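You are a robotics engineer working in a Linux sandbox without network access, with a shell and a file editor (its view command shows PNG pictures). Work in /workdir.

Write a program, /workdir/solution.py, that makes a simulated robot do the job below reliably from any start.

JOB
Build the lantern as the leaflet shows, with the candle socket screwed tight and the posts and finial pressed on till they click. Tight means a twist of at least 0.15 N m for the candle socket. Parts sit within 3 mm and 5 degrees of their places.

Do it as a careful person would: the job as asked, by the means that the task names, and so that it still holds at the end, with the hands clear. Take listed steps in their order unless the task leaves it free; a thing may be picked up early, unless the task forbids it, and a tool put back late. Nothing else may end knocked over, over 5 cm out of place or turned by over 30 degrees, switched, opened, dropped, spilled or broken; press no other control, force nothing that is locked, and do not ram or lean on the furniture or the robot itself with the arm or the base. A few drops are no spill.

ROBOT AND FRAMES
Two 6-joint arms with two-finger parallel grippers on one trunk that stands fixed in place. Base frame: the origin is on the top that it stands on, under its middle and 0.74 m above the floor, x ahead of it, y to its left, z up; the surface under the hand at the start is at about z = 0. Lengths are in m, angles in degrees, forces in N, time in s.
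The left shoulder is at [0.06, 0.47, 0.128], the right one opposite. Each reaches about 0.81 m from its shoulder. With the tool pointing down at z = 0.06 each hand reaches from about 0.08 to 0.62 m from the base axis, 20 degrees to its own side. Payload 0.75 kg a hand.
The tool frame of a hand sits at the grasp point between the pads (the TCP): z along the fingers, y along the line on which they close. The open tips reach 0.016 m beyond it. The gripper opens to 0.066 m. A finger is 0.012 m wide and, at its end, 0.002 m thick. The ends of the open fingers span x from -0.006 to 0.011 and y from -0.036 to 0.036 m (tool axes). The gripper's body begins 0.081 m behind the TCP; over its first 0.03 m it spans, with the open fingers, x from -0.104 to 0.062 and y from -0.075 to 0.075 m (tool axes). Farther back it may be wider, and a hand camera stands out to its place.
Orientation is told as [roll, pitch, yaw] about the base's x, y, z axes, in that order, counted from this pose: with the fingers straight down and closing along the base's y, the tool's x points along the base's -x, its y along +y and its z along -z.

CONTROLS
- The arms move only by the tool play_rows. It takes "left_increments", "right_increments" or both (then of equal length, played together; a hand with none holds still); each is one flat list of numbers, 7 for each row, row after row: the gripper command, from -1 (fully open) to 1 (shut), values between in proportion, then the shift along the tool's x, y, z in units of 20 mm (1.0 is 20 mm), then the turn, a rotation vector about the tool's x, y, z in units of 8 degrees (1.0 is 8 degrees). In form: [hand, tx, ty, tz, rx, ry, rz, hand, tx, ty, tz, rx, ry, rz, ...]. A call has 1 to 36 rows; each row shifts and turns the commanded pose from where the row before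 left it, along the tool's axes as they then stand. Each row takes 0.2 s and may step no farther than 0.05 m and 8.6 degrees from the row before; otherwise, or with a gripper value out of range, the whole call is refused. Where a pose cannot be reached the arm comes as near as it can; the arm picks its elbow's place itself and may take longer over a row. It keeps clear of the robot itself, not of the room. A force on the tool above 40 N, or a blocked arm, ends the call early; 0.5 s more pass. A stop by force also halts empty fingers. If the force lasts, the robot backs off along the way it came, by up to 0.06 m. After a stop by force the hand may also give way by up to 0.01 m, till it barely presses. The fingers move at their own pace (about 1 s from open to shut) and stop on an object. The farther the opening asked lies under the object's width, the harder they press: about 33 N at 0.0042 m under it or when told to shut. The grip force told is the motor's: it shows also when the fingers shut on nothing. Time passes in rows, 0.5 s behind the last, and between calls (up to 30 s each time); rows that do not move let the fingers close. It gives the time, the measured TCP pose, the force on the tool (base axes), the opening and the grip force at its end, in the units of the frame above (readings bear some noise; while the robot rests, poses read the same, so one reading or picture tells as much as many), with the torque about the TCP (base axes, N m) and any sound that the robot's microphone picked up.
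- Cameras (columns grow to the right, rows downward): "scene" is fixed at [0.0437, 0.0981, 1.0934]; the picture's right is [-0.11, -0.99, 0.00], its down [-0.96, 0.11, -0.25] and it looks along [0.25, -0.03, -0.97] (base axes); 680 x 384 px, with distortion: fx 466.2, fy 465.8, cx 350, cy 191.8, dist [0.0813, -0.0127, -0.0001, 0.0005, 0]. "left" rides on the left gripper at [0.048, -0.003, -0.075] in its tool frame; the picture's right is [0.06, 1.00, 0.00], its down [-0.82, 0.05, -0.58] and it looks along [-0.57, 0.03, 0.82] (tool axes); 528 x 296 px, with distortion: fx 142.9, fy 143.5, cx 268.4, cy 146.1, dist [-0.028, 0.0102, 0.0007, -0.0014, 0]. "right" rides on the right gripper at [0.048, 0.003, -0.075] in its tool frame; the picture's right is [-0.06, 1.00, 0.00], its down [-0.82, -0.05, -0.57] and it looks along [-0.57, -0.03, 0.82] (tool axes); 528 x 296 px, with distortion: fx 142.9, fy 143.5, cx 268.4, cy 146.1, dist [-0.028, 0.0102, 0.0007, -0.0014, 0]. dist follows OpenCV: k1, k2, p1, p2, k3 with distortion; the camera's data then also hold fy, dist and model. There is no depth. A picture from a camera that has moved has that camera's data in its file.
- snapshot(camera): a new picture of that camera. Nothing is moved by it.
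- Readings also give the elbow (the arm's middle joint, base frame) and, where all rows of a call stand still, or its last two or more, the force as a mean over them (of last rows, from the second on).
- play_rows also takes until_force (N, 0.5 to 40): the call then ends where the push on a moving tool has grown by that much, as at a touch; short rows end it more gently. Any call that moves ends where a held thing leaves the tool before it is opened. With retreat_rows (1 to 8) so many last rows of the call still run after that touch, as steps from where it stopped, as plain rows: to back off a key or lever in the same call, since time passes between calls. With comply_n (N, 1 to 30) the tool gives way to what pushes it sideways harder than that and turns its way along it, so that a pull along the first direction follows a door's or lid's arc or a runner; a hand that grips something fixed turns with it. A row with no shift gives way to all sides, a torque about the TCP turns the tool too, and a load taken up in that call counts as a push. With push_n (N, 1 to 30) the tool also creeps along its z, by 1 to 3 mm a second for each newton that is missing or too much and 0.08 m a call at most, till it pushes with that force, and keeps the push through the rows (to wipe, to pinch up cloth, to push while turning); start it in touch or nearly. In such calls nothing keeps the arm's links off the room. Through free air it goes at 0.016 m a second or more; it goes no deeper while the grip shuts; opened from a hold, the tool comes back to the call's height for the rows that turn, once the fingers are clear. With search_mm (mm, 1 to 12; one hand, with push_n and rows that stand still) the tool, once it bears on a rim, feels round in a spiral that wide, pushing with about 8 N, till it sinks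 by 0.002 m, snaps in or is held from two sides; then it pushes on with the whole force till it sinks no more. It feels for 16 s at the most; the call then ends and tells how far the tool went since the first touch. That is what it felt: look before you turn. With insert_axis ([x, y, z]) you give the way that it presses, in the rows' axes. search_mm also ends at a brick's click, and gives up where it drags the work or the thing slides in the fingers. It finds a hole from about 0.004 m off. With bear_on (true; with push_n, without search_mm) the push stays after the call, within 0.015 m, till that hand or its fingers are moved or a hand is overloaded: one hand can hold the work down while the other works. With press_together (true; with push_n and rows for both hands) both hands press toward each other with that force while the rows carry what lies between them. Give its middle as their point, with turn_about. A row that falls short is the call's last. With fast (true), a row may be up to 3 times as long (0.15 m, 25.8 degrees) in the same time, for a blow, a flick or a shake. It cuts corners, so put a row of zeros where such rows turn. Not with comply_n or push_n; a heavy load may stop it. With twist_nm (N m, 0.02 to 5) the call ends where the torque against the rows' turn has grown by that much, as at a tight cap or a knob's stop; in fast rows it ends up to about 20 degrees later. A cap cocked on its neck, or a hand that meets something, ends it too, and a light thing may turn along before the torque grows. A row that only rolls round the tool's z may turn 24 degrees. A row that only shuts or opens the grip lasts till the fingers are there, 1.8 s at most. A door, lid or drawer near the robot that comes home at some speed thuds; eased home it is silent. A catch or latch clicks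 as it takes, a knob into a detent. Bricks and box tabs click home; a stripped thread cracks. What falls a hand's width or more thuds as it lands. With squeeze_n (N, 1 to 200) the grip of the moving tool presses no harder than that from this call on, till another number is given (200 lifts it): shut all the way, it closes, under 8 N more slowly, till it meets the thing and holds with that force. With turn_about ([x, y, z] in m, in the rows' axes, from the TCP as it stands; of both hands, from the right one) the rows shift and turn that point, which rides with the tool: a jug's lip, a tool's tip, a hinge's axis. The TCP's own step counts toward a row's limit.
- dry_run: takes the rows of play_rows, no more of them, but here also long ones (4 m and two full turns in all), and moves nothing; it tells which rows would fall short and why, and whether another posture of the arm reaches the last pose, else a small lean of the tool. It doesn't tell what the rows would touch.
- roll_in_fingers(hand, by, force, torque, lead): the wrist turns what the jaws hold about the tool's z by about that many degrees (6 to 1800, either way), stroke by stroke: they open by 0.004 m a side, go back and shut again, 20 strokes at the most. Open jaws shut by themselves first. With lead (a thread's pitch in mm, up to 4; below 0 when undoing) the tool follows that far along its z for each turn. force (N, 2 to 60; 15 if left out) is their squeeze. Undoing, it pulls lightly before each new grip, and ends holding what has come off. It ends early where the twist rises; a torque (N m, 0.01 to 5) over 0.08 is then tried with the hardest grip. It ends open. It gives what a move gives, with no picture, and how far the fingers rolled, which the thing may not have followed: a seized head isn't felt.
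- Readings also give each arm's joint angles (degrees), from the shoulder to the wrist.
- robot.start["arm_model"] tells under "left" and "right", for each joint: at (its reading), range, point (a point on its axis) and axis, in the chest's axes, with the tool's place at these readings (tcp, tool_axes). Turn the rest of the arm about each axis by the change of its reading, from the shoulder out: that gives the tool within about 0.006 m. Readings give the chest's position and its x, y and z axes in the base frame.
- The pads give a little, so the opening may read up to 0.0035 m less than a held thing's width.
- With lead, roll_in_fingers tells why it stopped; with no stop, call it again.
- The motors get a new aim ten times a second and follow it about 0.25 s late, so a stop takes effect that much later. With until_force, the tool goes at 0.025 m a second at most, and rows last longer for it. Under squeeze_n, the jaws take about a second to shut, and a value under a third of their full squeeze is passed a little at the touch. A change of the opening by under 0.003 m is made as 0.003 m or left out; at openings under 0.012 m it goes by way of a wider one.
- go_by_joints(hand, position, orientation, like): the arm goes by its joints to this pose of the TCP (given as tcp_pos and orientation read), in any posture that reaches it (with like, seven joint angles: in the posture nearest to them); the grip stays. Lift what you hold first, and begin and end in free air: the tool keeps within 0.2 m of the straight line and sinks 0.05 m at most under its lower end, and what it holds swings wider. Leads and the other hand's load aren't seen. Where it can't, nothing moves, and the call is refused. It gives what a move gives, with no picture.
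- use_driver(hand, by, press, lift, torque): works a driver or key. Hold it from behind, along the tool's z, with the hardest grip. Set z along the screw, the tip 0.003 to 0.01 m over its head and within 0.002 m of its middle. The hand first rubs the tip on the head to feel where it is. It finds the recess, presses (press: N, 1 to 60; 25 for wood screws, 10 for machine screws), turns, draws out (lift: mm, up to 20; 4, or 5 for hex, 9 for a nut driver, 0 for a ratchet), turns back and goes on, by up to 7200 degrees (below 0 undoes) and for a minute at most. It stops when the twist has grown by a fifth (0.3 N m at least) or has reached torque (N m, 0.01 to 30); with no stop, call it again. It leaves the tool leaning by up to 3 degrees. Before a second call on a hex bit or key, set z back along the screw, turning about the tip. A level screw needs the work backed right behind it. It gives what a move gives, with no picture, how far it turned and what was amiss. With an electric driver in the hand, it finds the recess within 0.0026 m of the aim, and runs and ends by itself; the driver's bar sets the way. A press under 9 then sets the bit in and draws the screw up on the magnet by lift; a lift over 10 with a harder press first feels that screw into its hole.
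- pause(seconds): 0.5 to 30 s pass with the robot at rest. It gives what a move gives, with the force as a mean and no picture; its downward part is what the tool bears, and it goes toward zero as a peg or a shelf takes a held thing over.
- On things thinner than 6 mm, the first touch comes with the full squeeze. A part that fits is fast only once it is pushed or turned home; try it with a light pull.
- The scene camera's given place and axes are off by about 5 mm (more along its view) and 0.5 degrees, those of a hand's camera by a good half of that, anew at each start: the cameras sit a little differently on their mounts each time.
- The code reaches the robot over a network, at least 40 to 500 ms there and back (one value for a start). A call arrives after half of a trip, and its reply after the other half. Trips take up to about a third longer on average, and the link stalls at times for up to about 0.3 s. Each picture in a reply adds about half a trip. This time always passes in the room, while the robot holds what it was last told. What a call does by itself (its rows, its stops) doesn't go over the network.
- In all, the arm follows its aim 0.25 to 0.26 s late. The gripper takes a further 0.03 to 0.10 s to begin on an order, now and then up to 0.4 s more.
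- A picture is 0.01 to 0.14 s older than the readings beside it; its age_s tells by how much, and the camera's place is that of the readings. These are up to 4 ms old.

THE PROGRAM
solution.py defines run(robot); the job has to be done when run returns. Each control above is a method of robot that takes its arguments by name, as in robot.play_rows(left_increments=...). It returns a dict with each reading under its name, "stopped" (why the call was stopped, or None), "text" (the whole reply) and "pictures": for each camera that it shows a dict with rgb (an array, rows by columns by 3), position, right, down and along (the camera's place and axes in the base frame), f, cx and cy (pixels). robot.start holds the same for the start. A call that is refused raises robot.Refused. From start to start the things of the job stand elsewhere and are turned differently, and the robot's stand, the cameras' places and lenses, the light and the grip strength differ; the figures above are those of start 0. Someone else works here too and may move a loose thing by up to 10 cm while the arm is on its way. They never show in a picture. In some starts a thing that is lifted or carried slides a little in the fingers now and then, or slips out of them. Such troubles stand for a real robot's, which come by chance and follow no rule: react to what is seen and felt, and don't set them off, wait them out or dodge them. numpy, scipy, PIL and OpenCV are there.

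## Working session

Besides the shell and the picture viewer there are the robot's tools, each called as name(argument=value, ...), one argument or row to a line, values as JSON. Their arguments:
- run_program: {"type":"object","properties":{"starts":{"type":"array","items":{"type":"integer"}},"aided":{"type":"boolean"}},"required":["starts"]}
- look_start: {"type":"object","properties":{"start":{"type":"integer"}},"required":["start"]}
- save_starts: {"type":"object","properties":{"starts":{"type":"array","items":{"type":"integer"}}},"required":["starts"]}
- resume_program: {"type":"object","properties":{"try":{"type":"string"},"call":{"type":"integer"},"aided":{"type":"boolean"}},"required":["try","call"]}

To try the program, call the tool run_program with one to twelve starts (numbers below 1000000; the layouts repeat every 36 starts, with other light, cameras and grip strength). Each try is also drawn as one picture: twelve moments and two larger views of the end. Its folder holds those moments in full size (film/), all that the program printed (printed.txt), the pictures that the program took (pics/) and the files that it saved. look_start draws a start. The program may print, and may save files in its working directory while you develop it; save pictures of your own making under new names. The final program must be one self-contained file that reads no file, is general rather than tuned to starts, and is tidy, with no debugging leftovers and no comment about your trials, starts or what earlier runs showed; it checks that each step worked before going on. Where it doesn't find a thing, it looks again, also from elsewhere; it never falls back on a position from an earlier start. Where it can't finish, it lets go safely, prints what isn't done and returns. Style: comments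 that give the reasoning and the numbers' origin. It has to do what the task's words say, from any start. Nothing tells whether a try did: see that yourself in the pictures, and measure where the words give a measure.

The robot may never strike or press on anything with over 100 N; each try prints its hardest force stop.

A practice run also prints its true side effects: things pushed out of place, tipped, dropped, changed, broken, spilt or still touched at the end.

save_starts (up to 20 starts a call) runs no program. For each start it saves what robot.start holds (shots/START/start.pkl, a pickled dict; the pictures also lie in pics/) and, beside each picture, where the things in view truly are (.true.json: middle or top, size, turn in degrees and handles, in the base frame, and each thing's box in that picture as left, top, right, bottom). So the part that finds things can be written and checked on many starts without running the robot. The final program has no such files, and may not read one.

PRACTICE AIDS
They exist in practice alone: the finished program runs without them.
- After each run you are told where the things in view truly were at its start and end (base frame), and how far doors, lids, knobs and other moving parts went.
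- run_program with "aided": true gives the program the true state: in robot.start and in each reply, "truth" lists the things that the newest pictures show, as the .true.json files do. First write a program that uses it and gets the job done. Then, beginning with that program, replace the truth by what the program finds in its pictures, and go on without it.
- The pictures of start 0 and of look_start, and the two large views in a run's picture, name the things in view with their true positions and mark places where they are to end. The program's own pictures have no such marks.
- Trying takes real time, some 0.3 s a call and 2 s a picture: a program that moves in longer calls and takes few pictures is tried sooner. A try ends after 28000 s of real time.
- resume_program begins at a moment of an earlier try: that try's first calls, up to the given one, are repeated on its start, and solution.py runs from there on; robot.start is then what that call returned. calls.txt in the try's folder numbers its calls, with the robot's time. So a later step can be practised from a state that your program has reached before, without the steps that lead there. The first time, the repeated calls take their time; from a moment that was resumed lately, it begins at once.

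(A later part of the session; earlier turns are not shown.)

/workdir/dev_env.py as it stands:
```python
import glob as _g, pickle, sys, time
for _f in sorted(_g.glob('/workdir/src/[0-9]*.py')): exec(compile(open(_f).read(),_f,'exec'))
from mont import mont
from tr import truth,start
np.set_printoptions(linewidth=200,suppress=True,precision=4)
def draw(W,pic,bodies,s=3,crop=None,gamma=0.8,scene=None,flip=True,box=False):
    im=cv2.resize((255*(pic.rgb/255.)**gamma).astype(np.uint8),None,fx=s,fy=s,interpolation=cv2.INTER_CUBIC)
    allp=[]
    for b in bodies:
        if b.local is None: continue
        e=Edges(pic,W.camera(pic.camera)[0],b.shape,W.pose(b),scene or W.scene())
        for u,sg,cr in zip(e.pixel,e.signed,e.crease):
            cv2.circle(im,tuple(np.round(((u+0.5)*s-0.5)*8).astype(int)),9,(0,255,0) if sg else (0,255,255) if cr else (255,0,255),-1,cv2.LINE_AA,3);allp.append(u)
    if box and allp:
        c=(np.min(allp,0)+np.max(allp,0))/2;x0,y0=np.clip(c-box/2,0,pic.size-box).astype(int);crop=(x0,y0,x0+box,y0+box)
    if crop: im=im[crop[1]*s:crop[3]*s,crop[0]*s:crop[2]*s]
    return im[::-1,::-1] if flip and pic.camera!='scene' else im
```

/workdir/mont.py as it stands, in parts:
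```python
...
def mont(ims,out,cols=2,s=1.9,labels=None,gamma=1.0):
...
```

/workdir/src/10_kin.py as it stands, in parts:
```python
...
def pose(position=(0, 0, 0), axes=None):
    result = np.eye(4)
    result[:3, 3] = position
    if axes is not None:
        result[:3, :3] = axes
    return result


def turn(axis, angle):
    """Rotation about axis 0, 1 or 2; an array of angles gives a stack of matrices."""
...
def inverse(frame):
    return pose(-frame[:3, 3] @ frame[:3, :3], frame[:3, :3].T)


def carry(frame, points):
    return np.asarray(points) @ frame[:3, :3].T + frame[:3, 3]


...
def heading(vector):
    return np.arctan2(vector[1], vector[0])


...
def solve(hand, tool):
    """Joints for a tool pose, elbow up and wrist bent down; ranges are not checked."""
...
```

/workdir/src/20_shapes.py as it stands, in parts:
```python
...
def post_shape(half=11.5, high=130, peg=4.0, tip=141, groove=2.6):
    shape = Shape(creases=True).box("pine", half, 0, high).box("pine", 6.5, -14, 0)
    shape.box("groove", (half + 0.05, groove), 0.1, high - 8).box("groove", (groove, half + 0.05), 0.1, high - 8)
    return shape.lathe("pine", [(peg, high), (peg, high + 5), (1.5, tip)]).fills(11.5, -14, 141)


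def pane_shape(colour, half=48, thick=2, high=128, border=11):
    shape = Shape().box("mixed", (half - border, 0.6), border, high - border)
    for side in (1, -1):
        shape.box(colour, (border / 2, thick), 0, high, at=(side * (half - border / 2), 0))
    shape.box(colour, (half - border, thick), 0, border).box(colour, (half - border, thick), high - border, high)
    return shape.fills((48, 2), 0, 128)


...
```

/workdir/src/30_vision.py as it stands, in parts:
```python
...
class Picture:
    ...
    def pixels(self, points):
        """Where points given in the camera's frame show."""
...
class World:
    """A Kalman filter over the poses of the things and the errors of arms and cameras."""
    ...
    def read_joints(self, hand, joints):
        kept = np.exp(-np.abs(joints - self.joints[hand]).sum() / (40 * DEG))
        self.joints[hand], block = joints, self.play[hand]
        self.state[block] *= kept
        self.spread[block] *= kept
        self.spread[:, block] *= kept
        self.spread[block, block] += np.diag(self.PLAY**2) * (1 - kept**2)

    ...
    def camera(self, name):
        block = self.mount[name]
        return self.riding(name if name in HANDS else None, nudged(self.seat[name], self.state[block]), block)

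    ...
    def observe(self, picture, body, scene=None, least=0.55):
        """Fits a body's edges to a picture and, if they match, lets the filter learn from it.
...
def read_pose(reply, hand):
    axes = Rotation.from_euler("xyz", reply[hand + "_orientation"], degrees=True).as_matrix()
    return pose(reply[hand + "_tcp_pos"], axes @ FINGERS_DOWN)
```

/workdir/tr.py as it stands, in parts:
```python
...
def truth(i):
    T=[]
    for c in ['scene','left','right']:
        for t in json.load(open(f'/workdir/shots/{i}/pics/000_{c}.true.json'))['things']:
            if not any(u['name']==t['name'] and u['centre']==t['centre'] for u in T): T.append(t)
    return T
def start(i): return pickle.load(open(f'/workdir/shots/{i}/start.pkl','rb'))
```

```bash
cd /workdir; cat tr.py mont.py up.py; cat solution.py | head -150; python3 -c "
from dev_env import *
L=pickle.load(open('runs/004_start0/log.pkl','rb'))
print(len(L)); n,h,r,p,c=L[5]; print(n,h,list(r.keys()),list(p.keys()))
T=truth(0)
print(type(T))
for k in (T if isinstance(T,list) else T.items()): print(k)
"
```

```text
import json,pickle,numpy as np
def truth(i):
    T=[]
    for c in ['scene','left','right']:
        for t in json.load(open(f'/workdir/shots/{i}/pics/000_{c}.true.json'))['things']:
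            if not any(u['name']==t['name'] and u['centre']==t['centre'] for u in T): T.append(t)
    return T
def start(i): return pickle.load(open(f'/workdir/shots/{i}/start.pkl','rb'))
import sys,cv2,pickle,numpy as np
def mont(ims,out,cols=2,s=1.9,labels=None,gamma=1.0):
    L=[]
    for i,im in enumerate(ims):
        if gamma!=1: im=(255*(im/255.)**gamma).astype(np.uint8)
        im=cv2.resize(np.ascontiguousarray(im[...,::-1]),None,fx=s,fy=s,interpolation=cv2.INTER_CUBIC)
        if labels is not None: cv2.putText(im,str(labels[i]),(5,18),0,0.6,(255,0,255),2)
        L.append(im)
    H=max(a.shape[0] for a in L);W=max(a.shape[1] for a in L)
    L=[cv2.copyMakeBorder(a,0,H-a.shape[0],0,W-a.shape[1],0) for a in L]
    while len(L)%cols: L.append(np.zeros_like(L[0]))
    cv2.imwrite(out,np.vstack([np.hstack(L[r:r+cols]) for r in range(0,len(L),cols)]))
import sys,cv2
# up.py src out scale [x0 y0 x1 y1]
im=cv2.imread(sys.argv[1]); s=float(sys.argv[3])
if len(sys.argv)>4:
    x0,y0,x1,y1=map(int,sys.argv[4:8]); im=im[y0:y1,x0:x1]
cv2.imwrite(sys.argv[2],cv2.resize(im,None,fx=s,fy=s,interpolation=cv2.INTER_CUBIC))
import numpy as np, pickle, time, os
from scipy.spatial.transform import Rotation as Rot
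R0=np.diag([-1.,1,-1])
def rpy2R(o): return Rot.from_euler('xyz',o,degrees=True).as_matrix()@R0
def R2rpy(R): return Rot.from_matrix(R@R0).as_euler('xyz',degrees=True)
def rows_between(p0,Ra,p1,Rb,g,step=0.03,turn=8.0,nmin=1):
    rv=Rot.from_matrix(Ra.T@Rb).as_rotvec()
    n=max(nmin,int(np.ceil(np.linalg.norm(p1-p0)/step)),int(np.ceil(np.degrees(np.linalg.norm(rv))/turn)))
    out=[];R=Ra.copy();dR=Rot.from_rotvec(rv/n).as_matrix()
    for i in range(n):
        out.append([g,*(R.T@(p1-p0)/n/0.02),*(np.degrees(rv/n)/8)]);R=R@dR
    return out
SIDE={'left':1.0,'right':-1.0}
UP_R,UP_Z,FORE,HAND=0.0596,0.300,0.300,0.1997
UP=np.hypot(UP_R,UP_Z); UP_A=np.arctan2(UP_R,UP_Z)
QLO=np.radians([-175,-104,2,-175,-105,-175.]);QHI=np.radians([175,70,178,175,126,175.])
def rz(a): c,s=np.cos(a),np.sin(a); return np.array([[c,-s,0],[s,c,0],[0,0,1.]])
def ry(a): c,s=np.cos(a),np.sin(a); return np.array([[c,0,s],[0,1.,0],[-s,0,c]])
def rx(a): c,s=np.cos(a),np.sin(a); return np.array([[1.,0,0],[0,c,-s],[0,s,c]])
def shoulder(h): return np.array([0.06,0.47*SIDE[h],0.128])
def fk(h,q):
    s=-SIDE[h]
    A=rz(s*q[0])@ry(q[1]); e=shoulder(h)+A@[UP_R,0,UP_Z]
    B=A@ry(q[2]); w=e+FORE*B[:,2]
    R=B@rz(s*q[3])@ry(q[4])@rz(s*q[5])
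    return w+HAND*R[:,2],R,e,w
def ik(h,p,R,flip=False):
    s=-SIDE[h]; w=p-HAND*R[:,2]-shoulder(h)
    az=np.arctan2(w[1],w[0]); r=np.hypot(w[0],w[1]); d=np.hypot(r,w[2])
    c=(d*d-UP*UP-FORE*FORE)/(2*UP*FORE)
    if abs(c)>1: return None
    b=np.arccos(c); a=np.arctan2(r,w[2])-np.arctan2(FORE*np.sin(b),UP+FORE*c)
    q2=a-UP_A; q3=b+UP_A
    M=(rz(az)@ry(q2+q3)).T@R
    q5=np.arccos(np.clip(M[2,2],-1,1)); q4=np.arctan2(M[1,2],M[0,2]); q6=np.arctan2(M[2,1],-M[2,0])
    if flip: q5=-q5;q4-=np.pi*np.sign(q4);q6-=np.pi*np.sign(q6)
    q=np.array([s*az,q2,q3,s*q4,q5,s*q6])
    return q if (q>=QLO).all() and (q<=QHI).all() else None
def q6of(r,h): return np.radians(np.array(r[h+'_joint angles'])[[0,1,3,4,5,6]])
def toolR(yaw,tilt,side=0):
    # yaw: heading of tool -x; tilt: fingers lean towards the heading
    return rz(np.radians(yaw))@ry(-np.radians(tilt))@rx(np.radians(side))@R0
def run(robot):
    s=robot.start; LOG=[]
    T={t['name']:t for t in s['truth']}
    cmd={h:(np.array(s[h+'_tcp_pos']),rpy2R(s[h+'_orientation'])) for h in SIDE}
    def go(h,p,R,g=-1):
        p=np.array(p,float)
        q1=ik(h,p,R)
        if q1 is None: print('no ik',p); return None
        q0=ik(h,*cmd[h]);rows=[];last=cmd[h]
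        n=int(np.ceil(np.abs(q1-q0).max()/0.1))+1
        for t in np.arange(1,n+1)/n:
            a=fk(h,q0+t*(q1-q0))[:2];rows+=rows_between(*last,*a,g,step=0.045);last=a
        rows+=[[g,0,0,0,0,0,0]]*2
        for i in range(0,len(rows),36):
            r=robot.play_rows(**{h+'_increments':[float(x) for row in rows[i:i+36] for x in row]})
            if r['stopped']: print('STOP',r['stopped'])
        cmd[h]=(p,R); return r
    def snap(h,name,r):
        c=robot.snapshot(camera=h)['pictures'][h]
        LOG.append((name,h,{k:v for k,v in r.items() if k not in('text','truth')},c,cmd[h]))
    go('right',[0.3,-0.3,0.3],toolR(60,40))
    go('left',[0.3,0.1,0.24],toolR(-60,0))
    go('right',[0.3,-0.08,0.36],toolR(90,80))
    for y in(-180,-135,-90,0):
        r=go('left',[0.3,0.1,0.24],toolR(y,0));snap('right','hand',r)
    r=go('left',[0.3,0.1,0.24],toolR(0,0),1);snap('right','hand',r)
    r=go('left',[0.3,0.1,0.24],toolR(-90,0),1);snap('right','hand',r)
    go('right',[0.3,-0.02,0.26],toolR(90,70))
    r=go('left',[0.3,0.1,0.24],toolR(-90,0),0);snap('right','hand',r)
    r=go('left',[0.3,0.1,0.24],toolR(0,0),0);snap('right','hand',r)
    snap('scene' if 0 else 'left','x',r)
    pickle.dump((LOG,T),open('log.pkl','wb'))
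37
base left ['stopped', 'time', 'left_tcp_pos', 'left_orientation', 'left_contact_force', 'left_mean force', 'left_ft_torque', 'left_width', 'left_grasp_force', 'left_joint angles', 'left_elbow', 'right_tcp_pos', 'right_orientation', 'right_contact_force', 'right_mean force', 'right_ft_torque', 'right_width', 'right_grasp_force', 'right_joint angles', 'right_elbow', "left joints allow a turn about the tool's z of", 'chest position', 'chest axes', 'pictures'] ['position', 'right', 'down', 'along', 'f', 'cx', 'cy', 'fy', 'dist', 'model', 'age_s', 'rgb']
<class 'list'>
{'name': 'lantern base', 'centre': [0.365, 0.074, 0.026], 'size': [0.168, 0.168, 0.052], 'yaw': 174.0, 'tilt': 0, 'foot_top_z': [0.0, 0.052], 'box': [311, 139, 382, 207]}
{'name': 'drip dish', 'centre': [0.166, 0.12, 0.006], 'size': [0.056, 0.056, 0.012], 'yaw': -153.0, 'tilt': 0, 'foot_top_z': [0.0, 0.012], 'box': [324, 244, 348, 268]}
{'name': 'lantern candle', 'centre': [0.475, 0.241, 0.031], 'size': [0.02, 0.02, 0.061], 'yaw': 107.0, 'tilt': 0, 'foot_top_z': [0.0, 0.061], 'box': [270, 134, 279, 142]}
{'name': 'blue pane', 'centre': [0.268, -0.143, 0.072], 'size': [0.096, 0.004, 0.128], 'yaw': -72.0, 'tilt': 1, 'foot_top_z': [0.008, 0.136], 'box': [423, 179, 472, 212]}
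{'name': 'yellow pane', 'centre': [0.354, -0.115, 0.072], 'size': [0.096, 0.004, 0.128], 'yaw': -72.0, 'tilt': 1, 'foot_top_z': [0.008, 0.136], 'box': [406, 162, 439, 178]}
{'name': 'red pane', 'centre': [0.311, -0.129, 0.072], 'size': [0.096, 0.004, 0.128], 'yaw': -72.0, 'tilt': 1, 'foot_top_z': [0.008, 0.136], 'box': [414, 166, 459, 194]}
{'name': 'green pane', 'centre': [0.222, -0.157, 0.072], 'size': [0.096, 0.004, 0.128], 'yaw': -72.0, 'tilt': 1, 'foot_top_z': [0.008, 0.136], 'box': [431, 200, 482, 229]}
{'name': 'top frame', 'centre': [0.434, -0.31, 0.007], 'size': [0.144, 0.144, 0.013], 'yaw': 18.0, 'tilt': 0, 'foot_top_z': [0.0, 0.013], 'box': [469, 94, 538, 150]}
{'name': 'tin roof', 'centre': [0.238, -0.328, 0.04], 'size': [0.132, 0.132, 0.079], 'yaw': -23.0, 'tilt': 0, 'foot_top_z': [0.0, 0.079], 'box': [486, 173, 551, 241]}
{'name': 'candle socket', 'centre': [0.505, 0.381, 0.015], 'size': [0.029, 0.029, 0.039], 'yaw': 117.0, 'tilt': 90, 'foot_top_z': [0.0, 0.029]}
{'name': 'grooved post', 'centre': [0.292, 0.38, 0.088], 'size': [0.023, 0.023, 0.155], 'yaw': -75.0, 'tilt': 0, 'foot_top_z': [0.01, 0.165], 'box': [196, 195, 226, 221]}
{'name': 'grooved post', 'centre': [0.306, 0.325, 0.088], 'size': [0.023, 0.023, 0.155], 'yaw': -75.0, 'tilt': 0, 'foot_top_z': [0.01, 0.165], 'box': [222, 185, 249, 212]}
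{'name': 'grooved post', 'centre': [0.32, 0.271, 0.088], 'size': [0.023, 0.023, 0.155], 'yaw': -75.0, 'tilt': 0, 'foot_top_z': [0.01, 0.165], 'box': [248, 177, 272, 204]}
{'name': 'grooved post', 'centre': [0.334, 0.217, 0.088], 'size': [0.023, 0.023, 0.155], 'yaw': -75.0, 'tilt': 0, 'foot_top_z': [0.01, 0.165], 'box': [274, 168, 294, 196]}
{'name': 'roof finial', 'centre': [0.285, 0.454, 0.013], 'size': [0.028, 0.028, 0.034], 'yaw': -59.0, 'tilt': 82, 'foot_top_z': [-0.003, 0.029], 'box': [182, 213, 199, 228]}
{'name': 'post holder', 'centre': [0.313, 0.298, 0.012], 'size': [0.216, 0.06, 0.024], 'yaw': -75.0, 'tilt': 0, 'foot_top_z': [0.0, 0.024], 'box': [209, 177, 302, 231]}
```

```bash
cd /workdir; cat >> dev_env.py <<'EOF'

def qof(r,h): return np.radians(np.array(r[h+'_joint angles'])[[0,1,3,4,5,6]])
SHORT={'lantern base':'base','drip dish':'dish','lantern candle':'candle','candle socket':'socket','roof finial':'finial','tin roof':'roof','top frame':'frame','post holder':'holder','pane holder':'rack','grooved post':'post'}
def shape_of(n):
    if n.startswith('post'): return post_shape()
    if n in('red','green','blue','yellow'): return pane_shape(n)
    return globals()[n+'_shape']()
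def true_poses(T):
    if isinstance(T,dict): T=list(T.values())
    out={};k=0
    for t in T:
        n=SHORT.get(t['name'],t['name'].split()[0]);c=np.array(t['centre']);R=turn(2,t['yaw']*DEG);z0=t['foot_top_z'][0]
        if n in('tack','leaflet') or n not in list(SHORT.values())+['red','green','blue','yellow']: continue
        if n=='post': n='post%d'%k;k+=1;z0+=0.014
        if n in('socket','finial'):
            R=turn(2,t['yaw']*DEG+LYING[n])@turn(1,t['tilt']*DEG);out[n]=pose(c-R[:,2]*t['size'][2]/2,R)
        else: out[n]=pose([c[0],c[1],z0],R)
    return out
LYING={'socket':0,'finial':0}
def true_world(S,T,sig=(.5*MM,.5*MM,.3*MM,.1*DEG,.1*DEG,.4*DEG)):
    W=World(S)
    for n,P in true_poses(T).items(): W.put(W.add(n,shape_of(n)),P,sig)
    return W
def set_arm(W,r,pic=None):
    for h in HANDS:
        P=read_pose(r,h)
        if pic is not None and pic.camera==h: P=pic.given@inverse(W.seat[h])
        W.read_joints(h,solve(h,P));W.width[h]=r[h+'_width']
EOF
cat > t1.py <<'EOF'
from dev_env import *
L=pickle.load(open('runs/004_start0/log.pkl','rb'))
S=start(0);W=true_world(S,truth(0))
print(list(W.bodies))
ims=[]
for i in range(5,10):
    n,h,r,p,c=L[i];pic=Picture(h,p);set_arm(W,r,pic)
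    t=time.time();s=W.observe(pic,W.bodies['base']);print(i,n,h,s,time.time()-t,W.state[W.offset[h]]/DEG,W.state[W.mount[h]][:3]/MM)
    ims.append(draw(W,pic,[W.bodies['base']],s=3,box=220))
mont(ims[:6],'v/a.png',cols=3,s=0.9)
EOF
python3 t1.py
```

```text
['base', 'dish', 'candle', 'blue', 'yellow', 'red', 'green', 'frame', 'roof', 'socket', 'post0', 'post1', 'post2', 'post3', 'finial', 'holder']
5 base left 0.8523206751054853 0.16777324676513672 [ 0.2979  0.1278  0.0268 -1.2385  0.2057 -0.0971] [-0.5269 -0.3017 -0.1957]
6 base left 0.9090909090909091 0.06044721603393555 [ 0.2844  0.0303  0.3061 -1.229  -0.0418 -0.111 ] [ 0.1348 -0.2691 -0.9178]
7 base left 0.9529914529914529 0.06368494033813477 [ 0.3333  0.0001  0.3555 -1.3087 -0.1372 -0.0701] [ 0.4984 -0.3479 -0.8883]
8 base left 0.8511627906976744 0.12621331214904785 [ 0.1701  0.1606  0.0489 -1.2586  0.1381 -0.2115] [ 1.2416 -1.4717 -0.3374]
9 base left 0.9162011173184358 0.07321405410766602 [ 0.1935  0.1577  0.026  -1.2685  0.1469 -0.1904] [ 1.4206 -1.3837 -0.2017]
```

View /workdir/v/a.png

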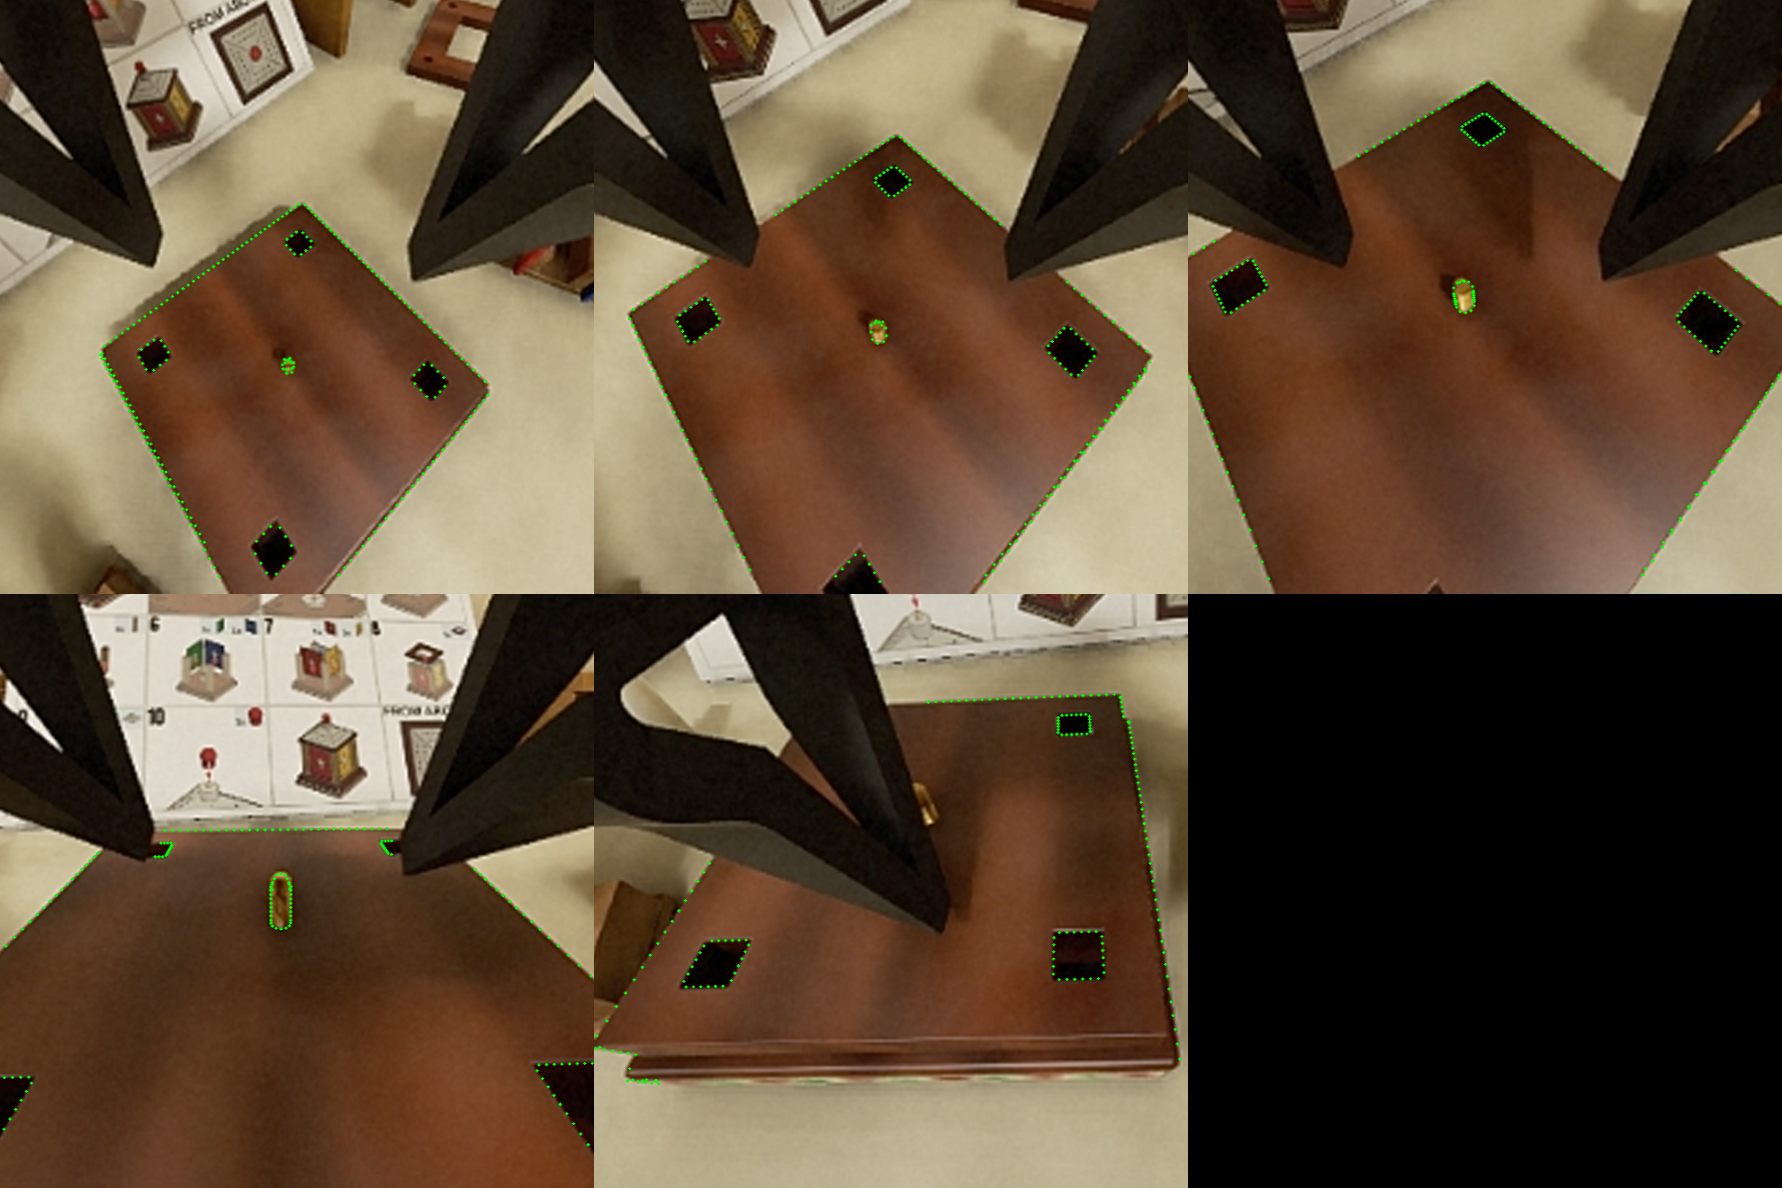

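```bash
cd /workdir; cat > t2.py <<'EOF'
from dev_env import *
import copy
def calibrated():
    L=pickle.load(open('runs/004_start0/log.pkl','rb'))
    S=start(0);W=true_world(S,truth(0))
    for i in range(5,10):
        n,h,r,p,c=L[i];pic=Picture(h,p);set_arm(W,r,pic);W.observe(pic,W.bodies['base'])
    return W,L
def show(W,L,idx,names,box=120,s=5,cols=3,obs=True,raw=False,out='v/a.png',gamma=0.8):
    ims=[]
    for i in idx:
        n,h,r,p,c=L[i];pic=Picture(h,p);set_arm(W,r,pic)
        sh=[W.observe(pic,W.bodies[k],least=0.3) for k in ['base']+names] if obs else None
        print(i,n,h,sh)
        bs=[W.bodies[k] for k in names]
        if raw:
            cam=W.camera(h)[0];u=pic.pixels(carry(inverse(cam),np.mean([carry(W.pose(b),np.vstack(b.shape.corners)).mean(0) for b in bs],0)))
            x0,y0=np.clip(u-box/2,0,pic.size-box).astype(int);crop=(x0,y0,x0+box,y0+box)
            ims+=[draw(W,pic,[],s=s,crop=crop,gamma=gamma),draw(W,pic,bs,s=s,crop=crop,gamma=gamma)]
        else: ims.append(draw(W,pic,bs,s=s,box=box,gamma=gamma))
    mont(ims,out,cols=cols,s=1)
if __name__=='__main__':
    W,L=calibrated()
    show(W,L,range(10,13),['dish'],box=100,s=5,cols=4,raw=True)
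    show(W,L,range(13,18),['post0','post1','post2','post3','holder'],box=220,s=3,cols=3,out='v/b.png')
EOF
python3 t2.py
```

```text
10 dish left [np.float64(0.9875), np.float64(0.8333333333333334)]
11 dish left [np.float64(1.0), 0.297]
12 dish left [np.float64(0.7878787878787878), np.float64(0.8163265306122449)]
13 post left [np.float64(1.0), np.float64(0.7916666666666666), np.float64(0.7307692307692307), np.float64(0.875), np.float64(0.9545454545454546), np.float64(0.96)]
14 post left [np.float64(0.9812206572769953), np.float64(0.5862068965517241), np.float64(0.6744186046511628), np.float64(0.7956204379562044), np.float64(0.9753086419753086), np.float64(0.9166666666666666)]
15 post left [np.float64(0.9), np.float64(0.9214876033057852), np.float64(0.6875), np.float64(0.8809523809523809), np.float64(0.8826291079812206), np.float64(0.8016528925619835)]
16 post left [np.float64(1.0), np.float64(0.9393939393939394), np.float64(0.9482758620689655), np.float64(0.8906882591093117), np.float64(0.9321266968325792), np.float64(0.8125)]
17 post left [np.float64(1.0), np.float64(0.891213389121339), np.float64(0.7625), np.float64(0.9406392694063926), np.float64(0.9238095238095239), np.float64(1.0)]
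```

View /workdir/v/a.png

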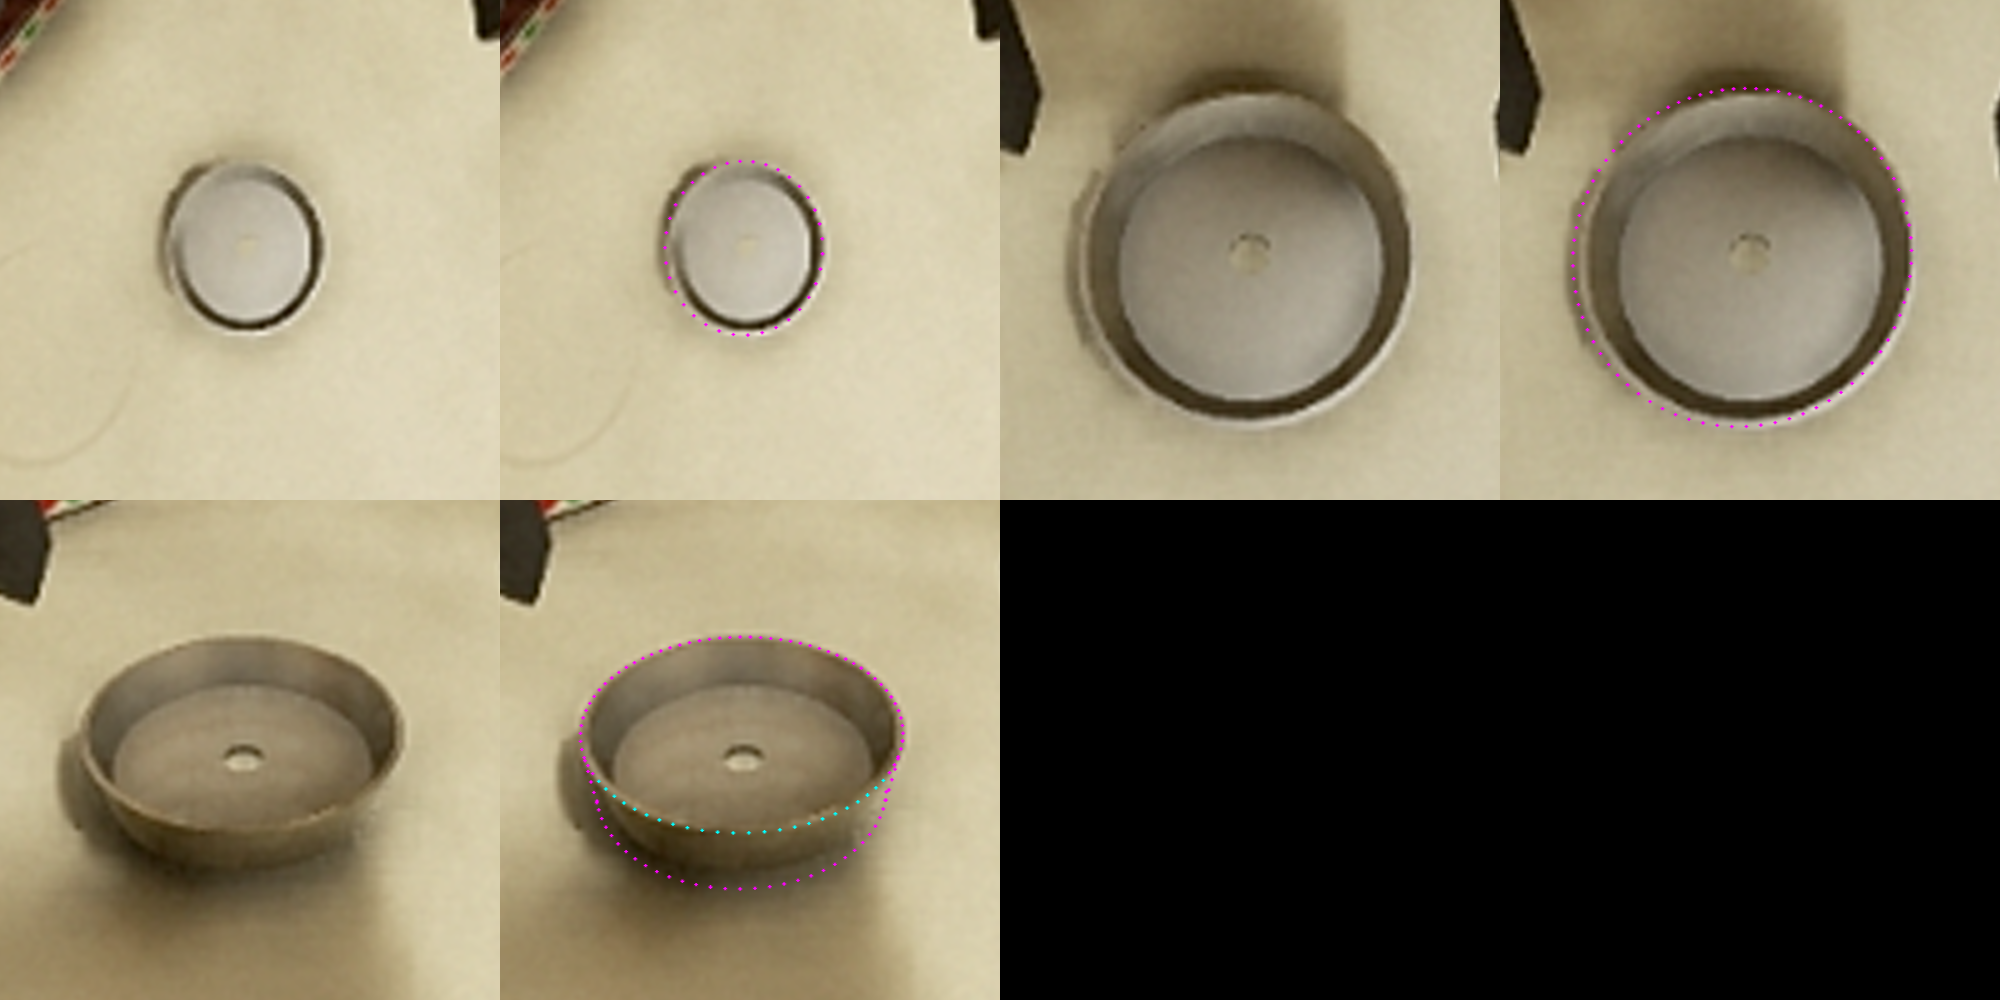

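View /workdir/v/b.png

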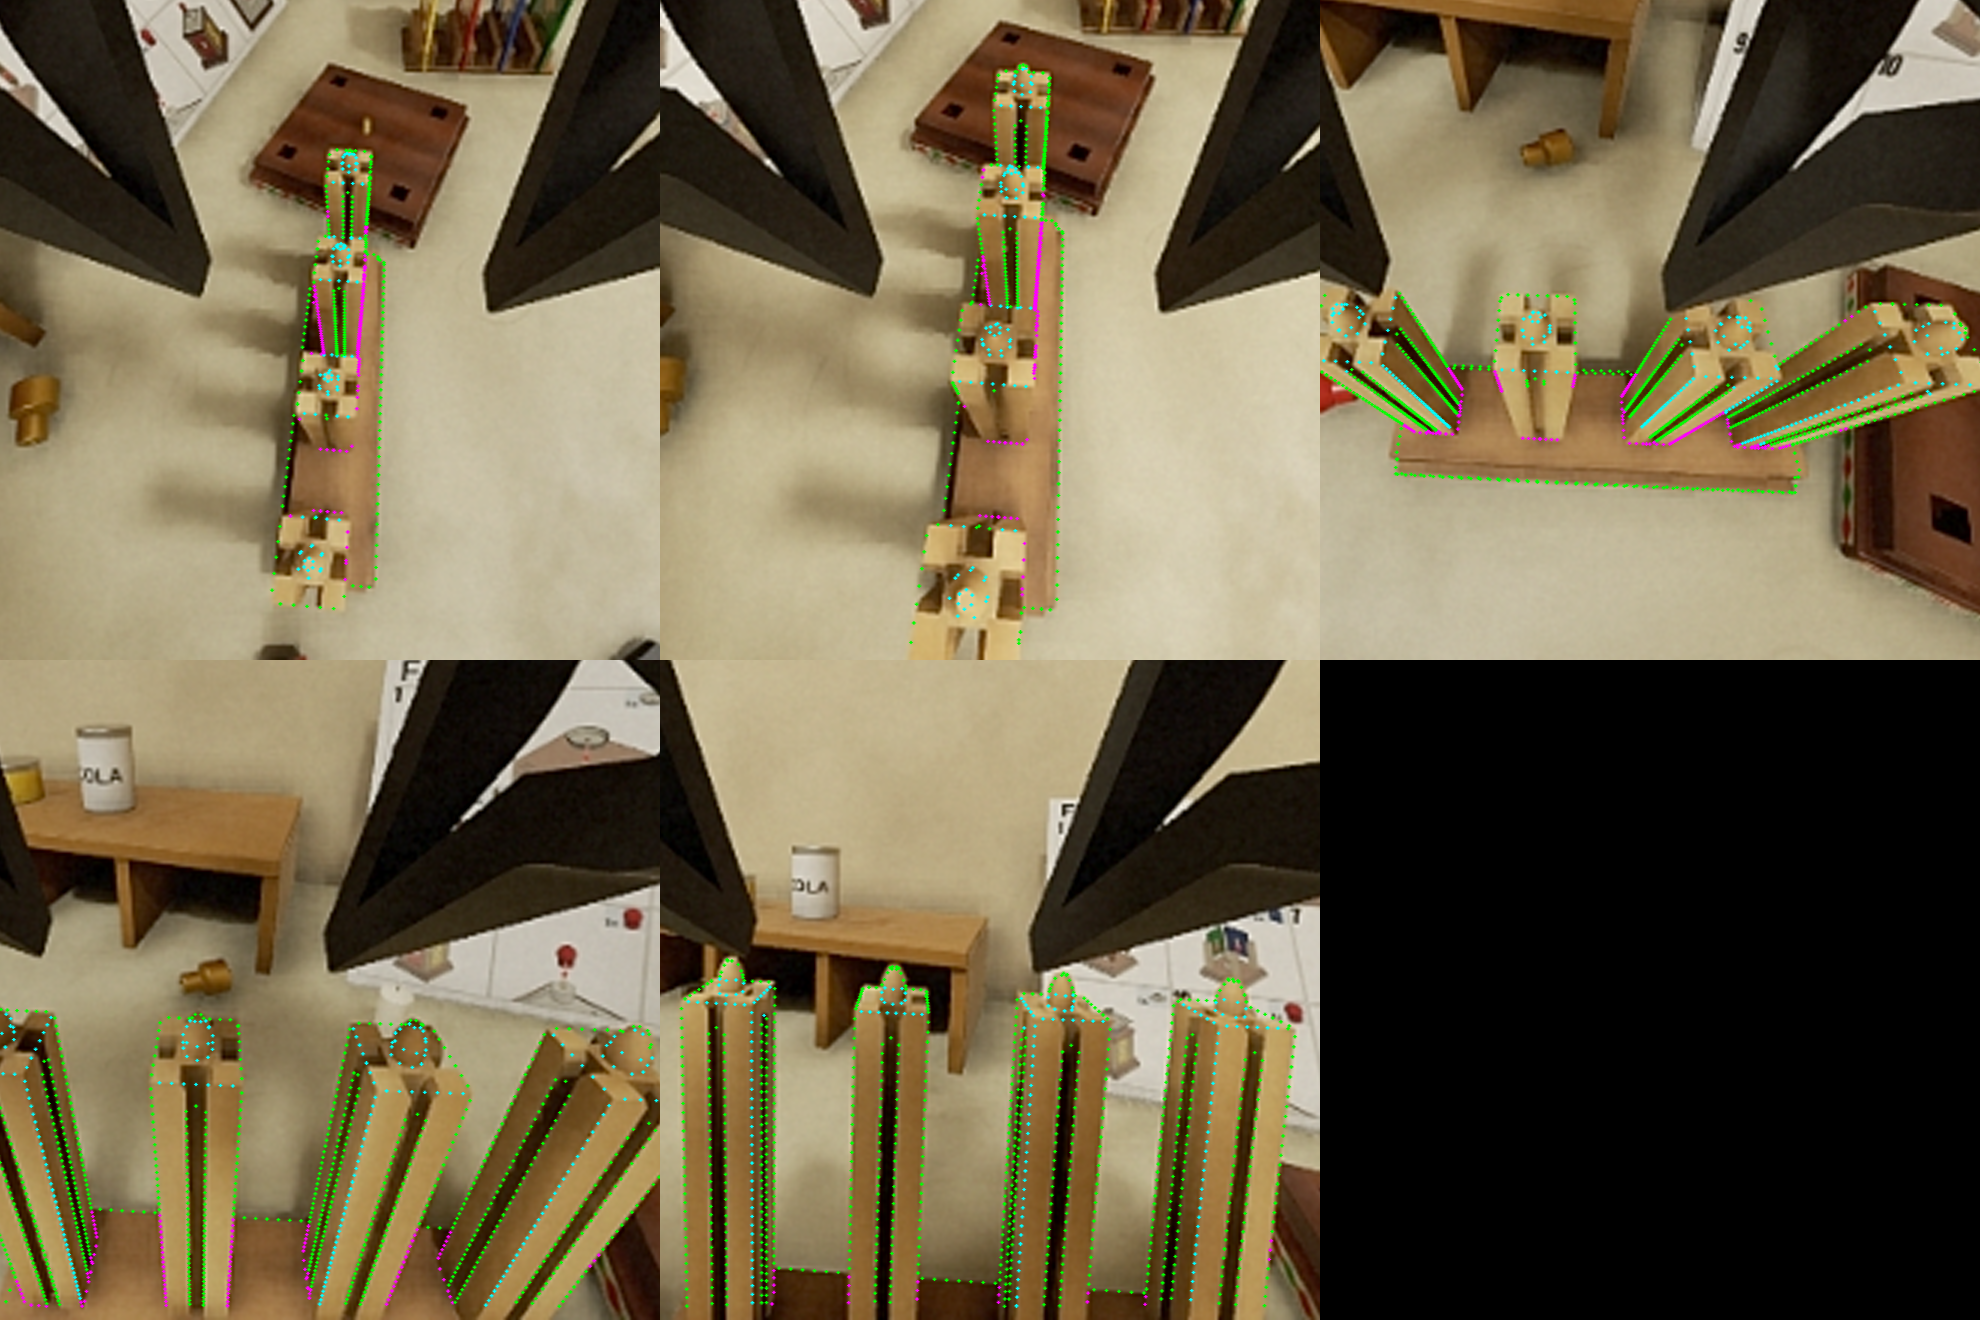

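```bash
cd /workdir; cat > t3.py <<'EOF'
from t2 import *
W,L=calibrated()
for i in range(13,18):
    n,h,r,p,c=L[i];pic=Picture(h,p);set_arm(W,r,pic)
    for k in ['base','post0','post1','post2','post3']: W.observe(pic,W.bodies[k])
ims=[]
for i in range(18,27):
    n,h,r,p,c=L[i];pic=Picture(h,p);set_arm(W,r,pic)
    b=W.bodies[n]
    cam=W.camera(h)[0];c=carry(W.pose(b),np.vstack(b.shape.corners)).mean(0);q=carry(inverse(cam),c);u=pic.pixels(q)
    box=int(np.clip(143*0.075/q[2],30,140));x0,y0=np.clip(u-box/2,0,pic.size-box).astype(int)
    im=draw(W,pic,[b],s=int(round(500/box)),crop=(x0,y0,x0+box,y0+box),gamma=0.7)
    im0=draw(W,pic,[],s=int(round(500/box)),crop=(x0,y0,x0+box,y0+box),gamma=0.7)
    ims.append(cv2.resize(im,(450,450)));print(i,n,q, heading(-cam[:3,0])/DEG)
mont(ims,'v/a.png',cols=3,s=1,labels=list(range(18,27)))
EOF
python3 t3.py
```

```text
18 finial [-0.0069 -0.1388  0.2961] -86.30172823187827
19 finial [ 0.0079 -0.0547  0.1356] -86.18477582954698
20 finial [ 0.0097 -0.0538  0.1367] -56.63761852001536
21 socket [-0.0019 -0.1873  0.3032] -84.9881499459884
22 socket [ 0.0082 -0.0741  0.1374] -86.18277500496417
23 socket [ 0.0015 -0.0543  0.1563] -133.90488725680345
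24 socket [-0.0117 -0.0687  0.1453] -14.998526041236254
25 candle [-0.0331 -0.1749  0.3007] -142.21584257412783
26 candle [-0.0309 -0.0829  0.1617] -142.82909413981375
```

View /workdir/v/a.png

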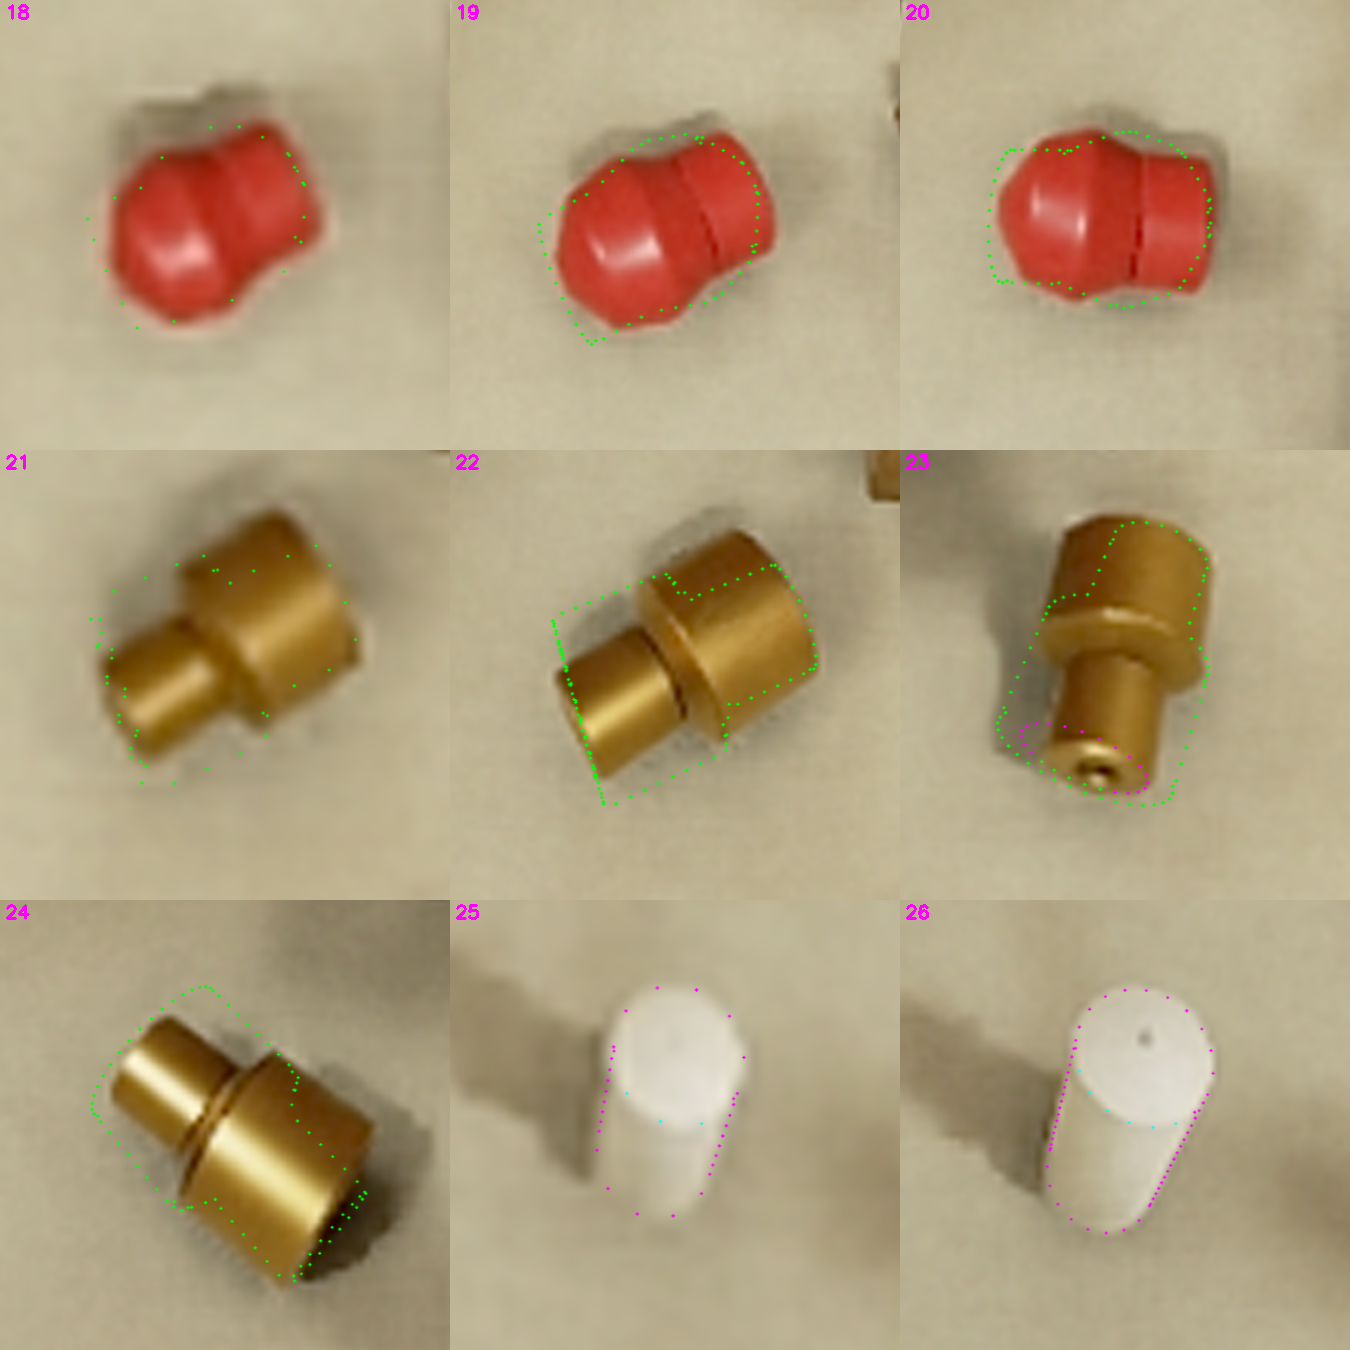

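```bash
cd /workdir; sed -i "s/LYING={'socket':0,'finial':0}/LYING={'socket':np.pi,'finial':np.pi}/" dev_env.py; cat > t3.py <<'EOF'
from t2 import *
W,L=calibrated()
show(W,L,range(27,30),['frame'],box=200,s=3,cols=3,gamma=0.7)
a=cv2.imread('v/a.png')
show(W,L,range(30,33),['roof'],box=150,s=4,cols=3,obs=False,gamma=0.7)
b=cv2.imread('v/a.png');cv2.imwrite('v/a.png',np.vstack([a,b]))
EOF
python3 t3.py
```

```text
27 frame right [np.float64(0.5740740740740741), np.float64(0.6296296296296297)]
28 frame right [None, np.float64(0.698051948051948)]
29 frame right [None, np.float64(0.8024316109422492)]
30 roof right None
31 roof right None
32 roof right None
```

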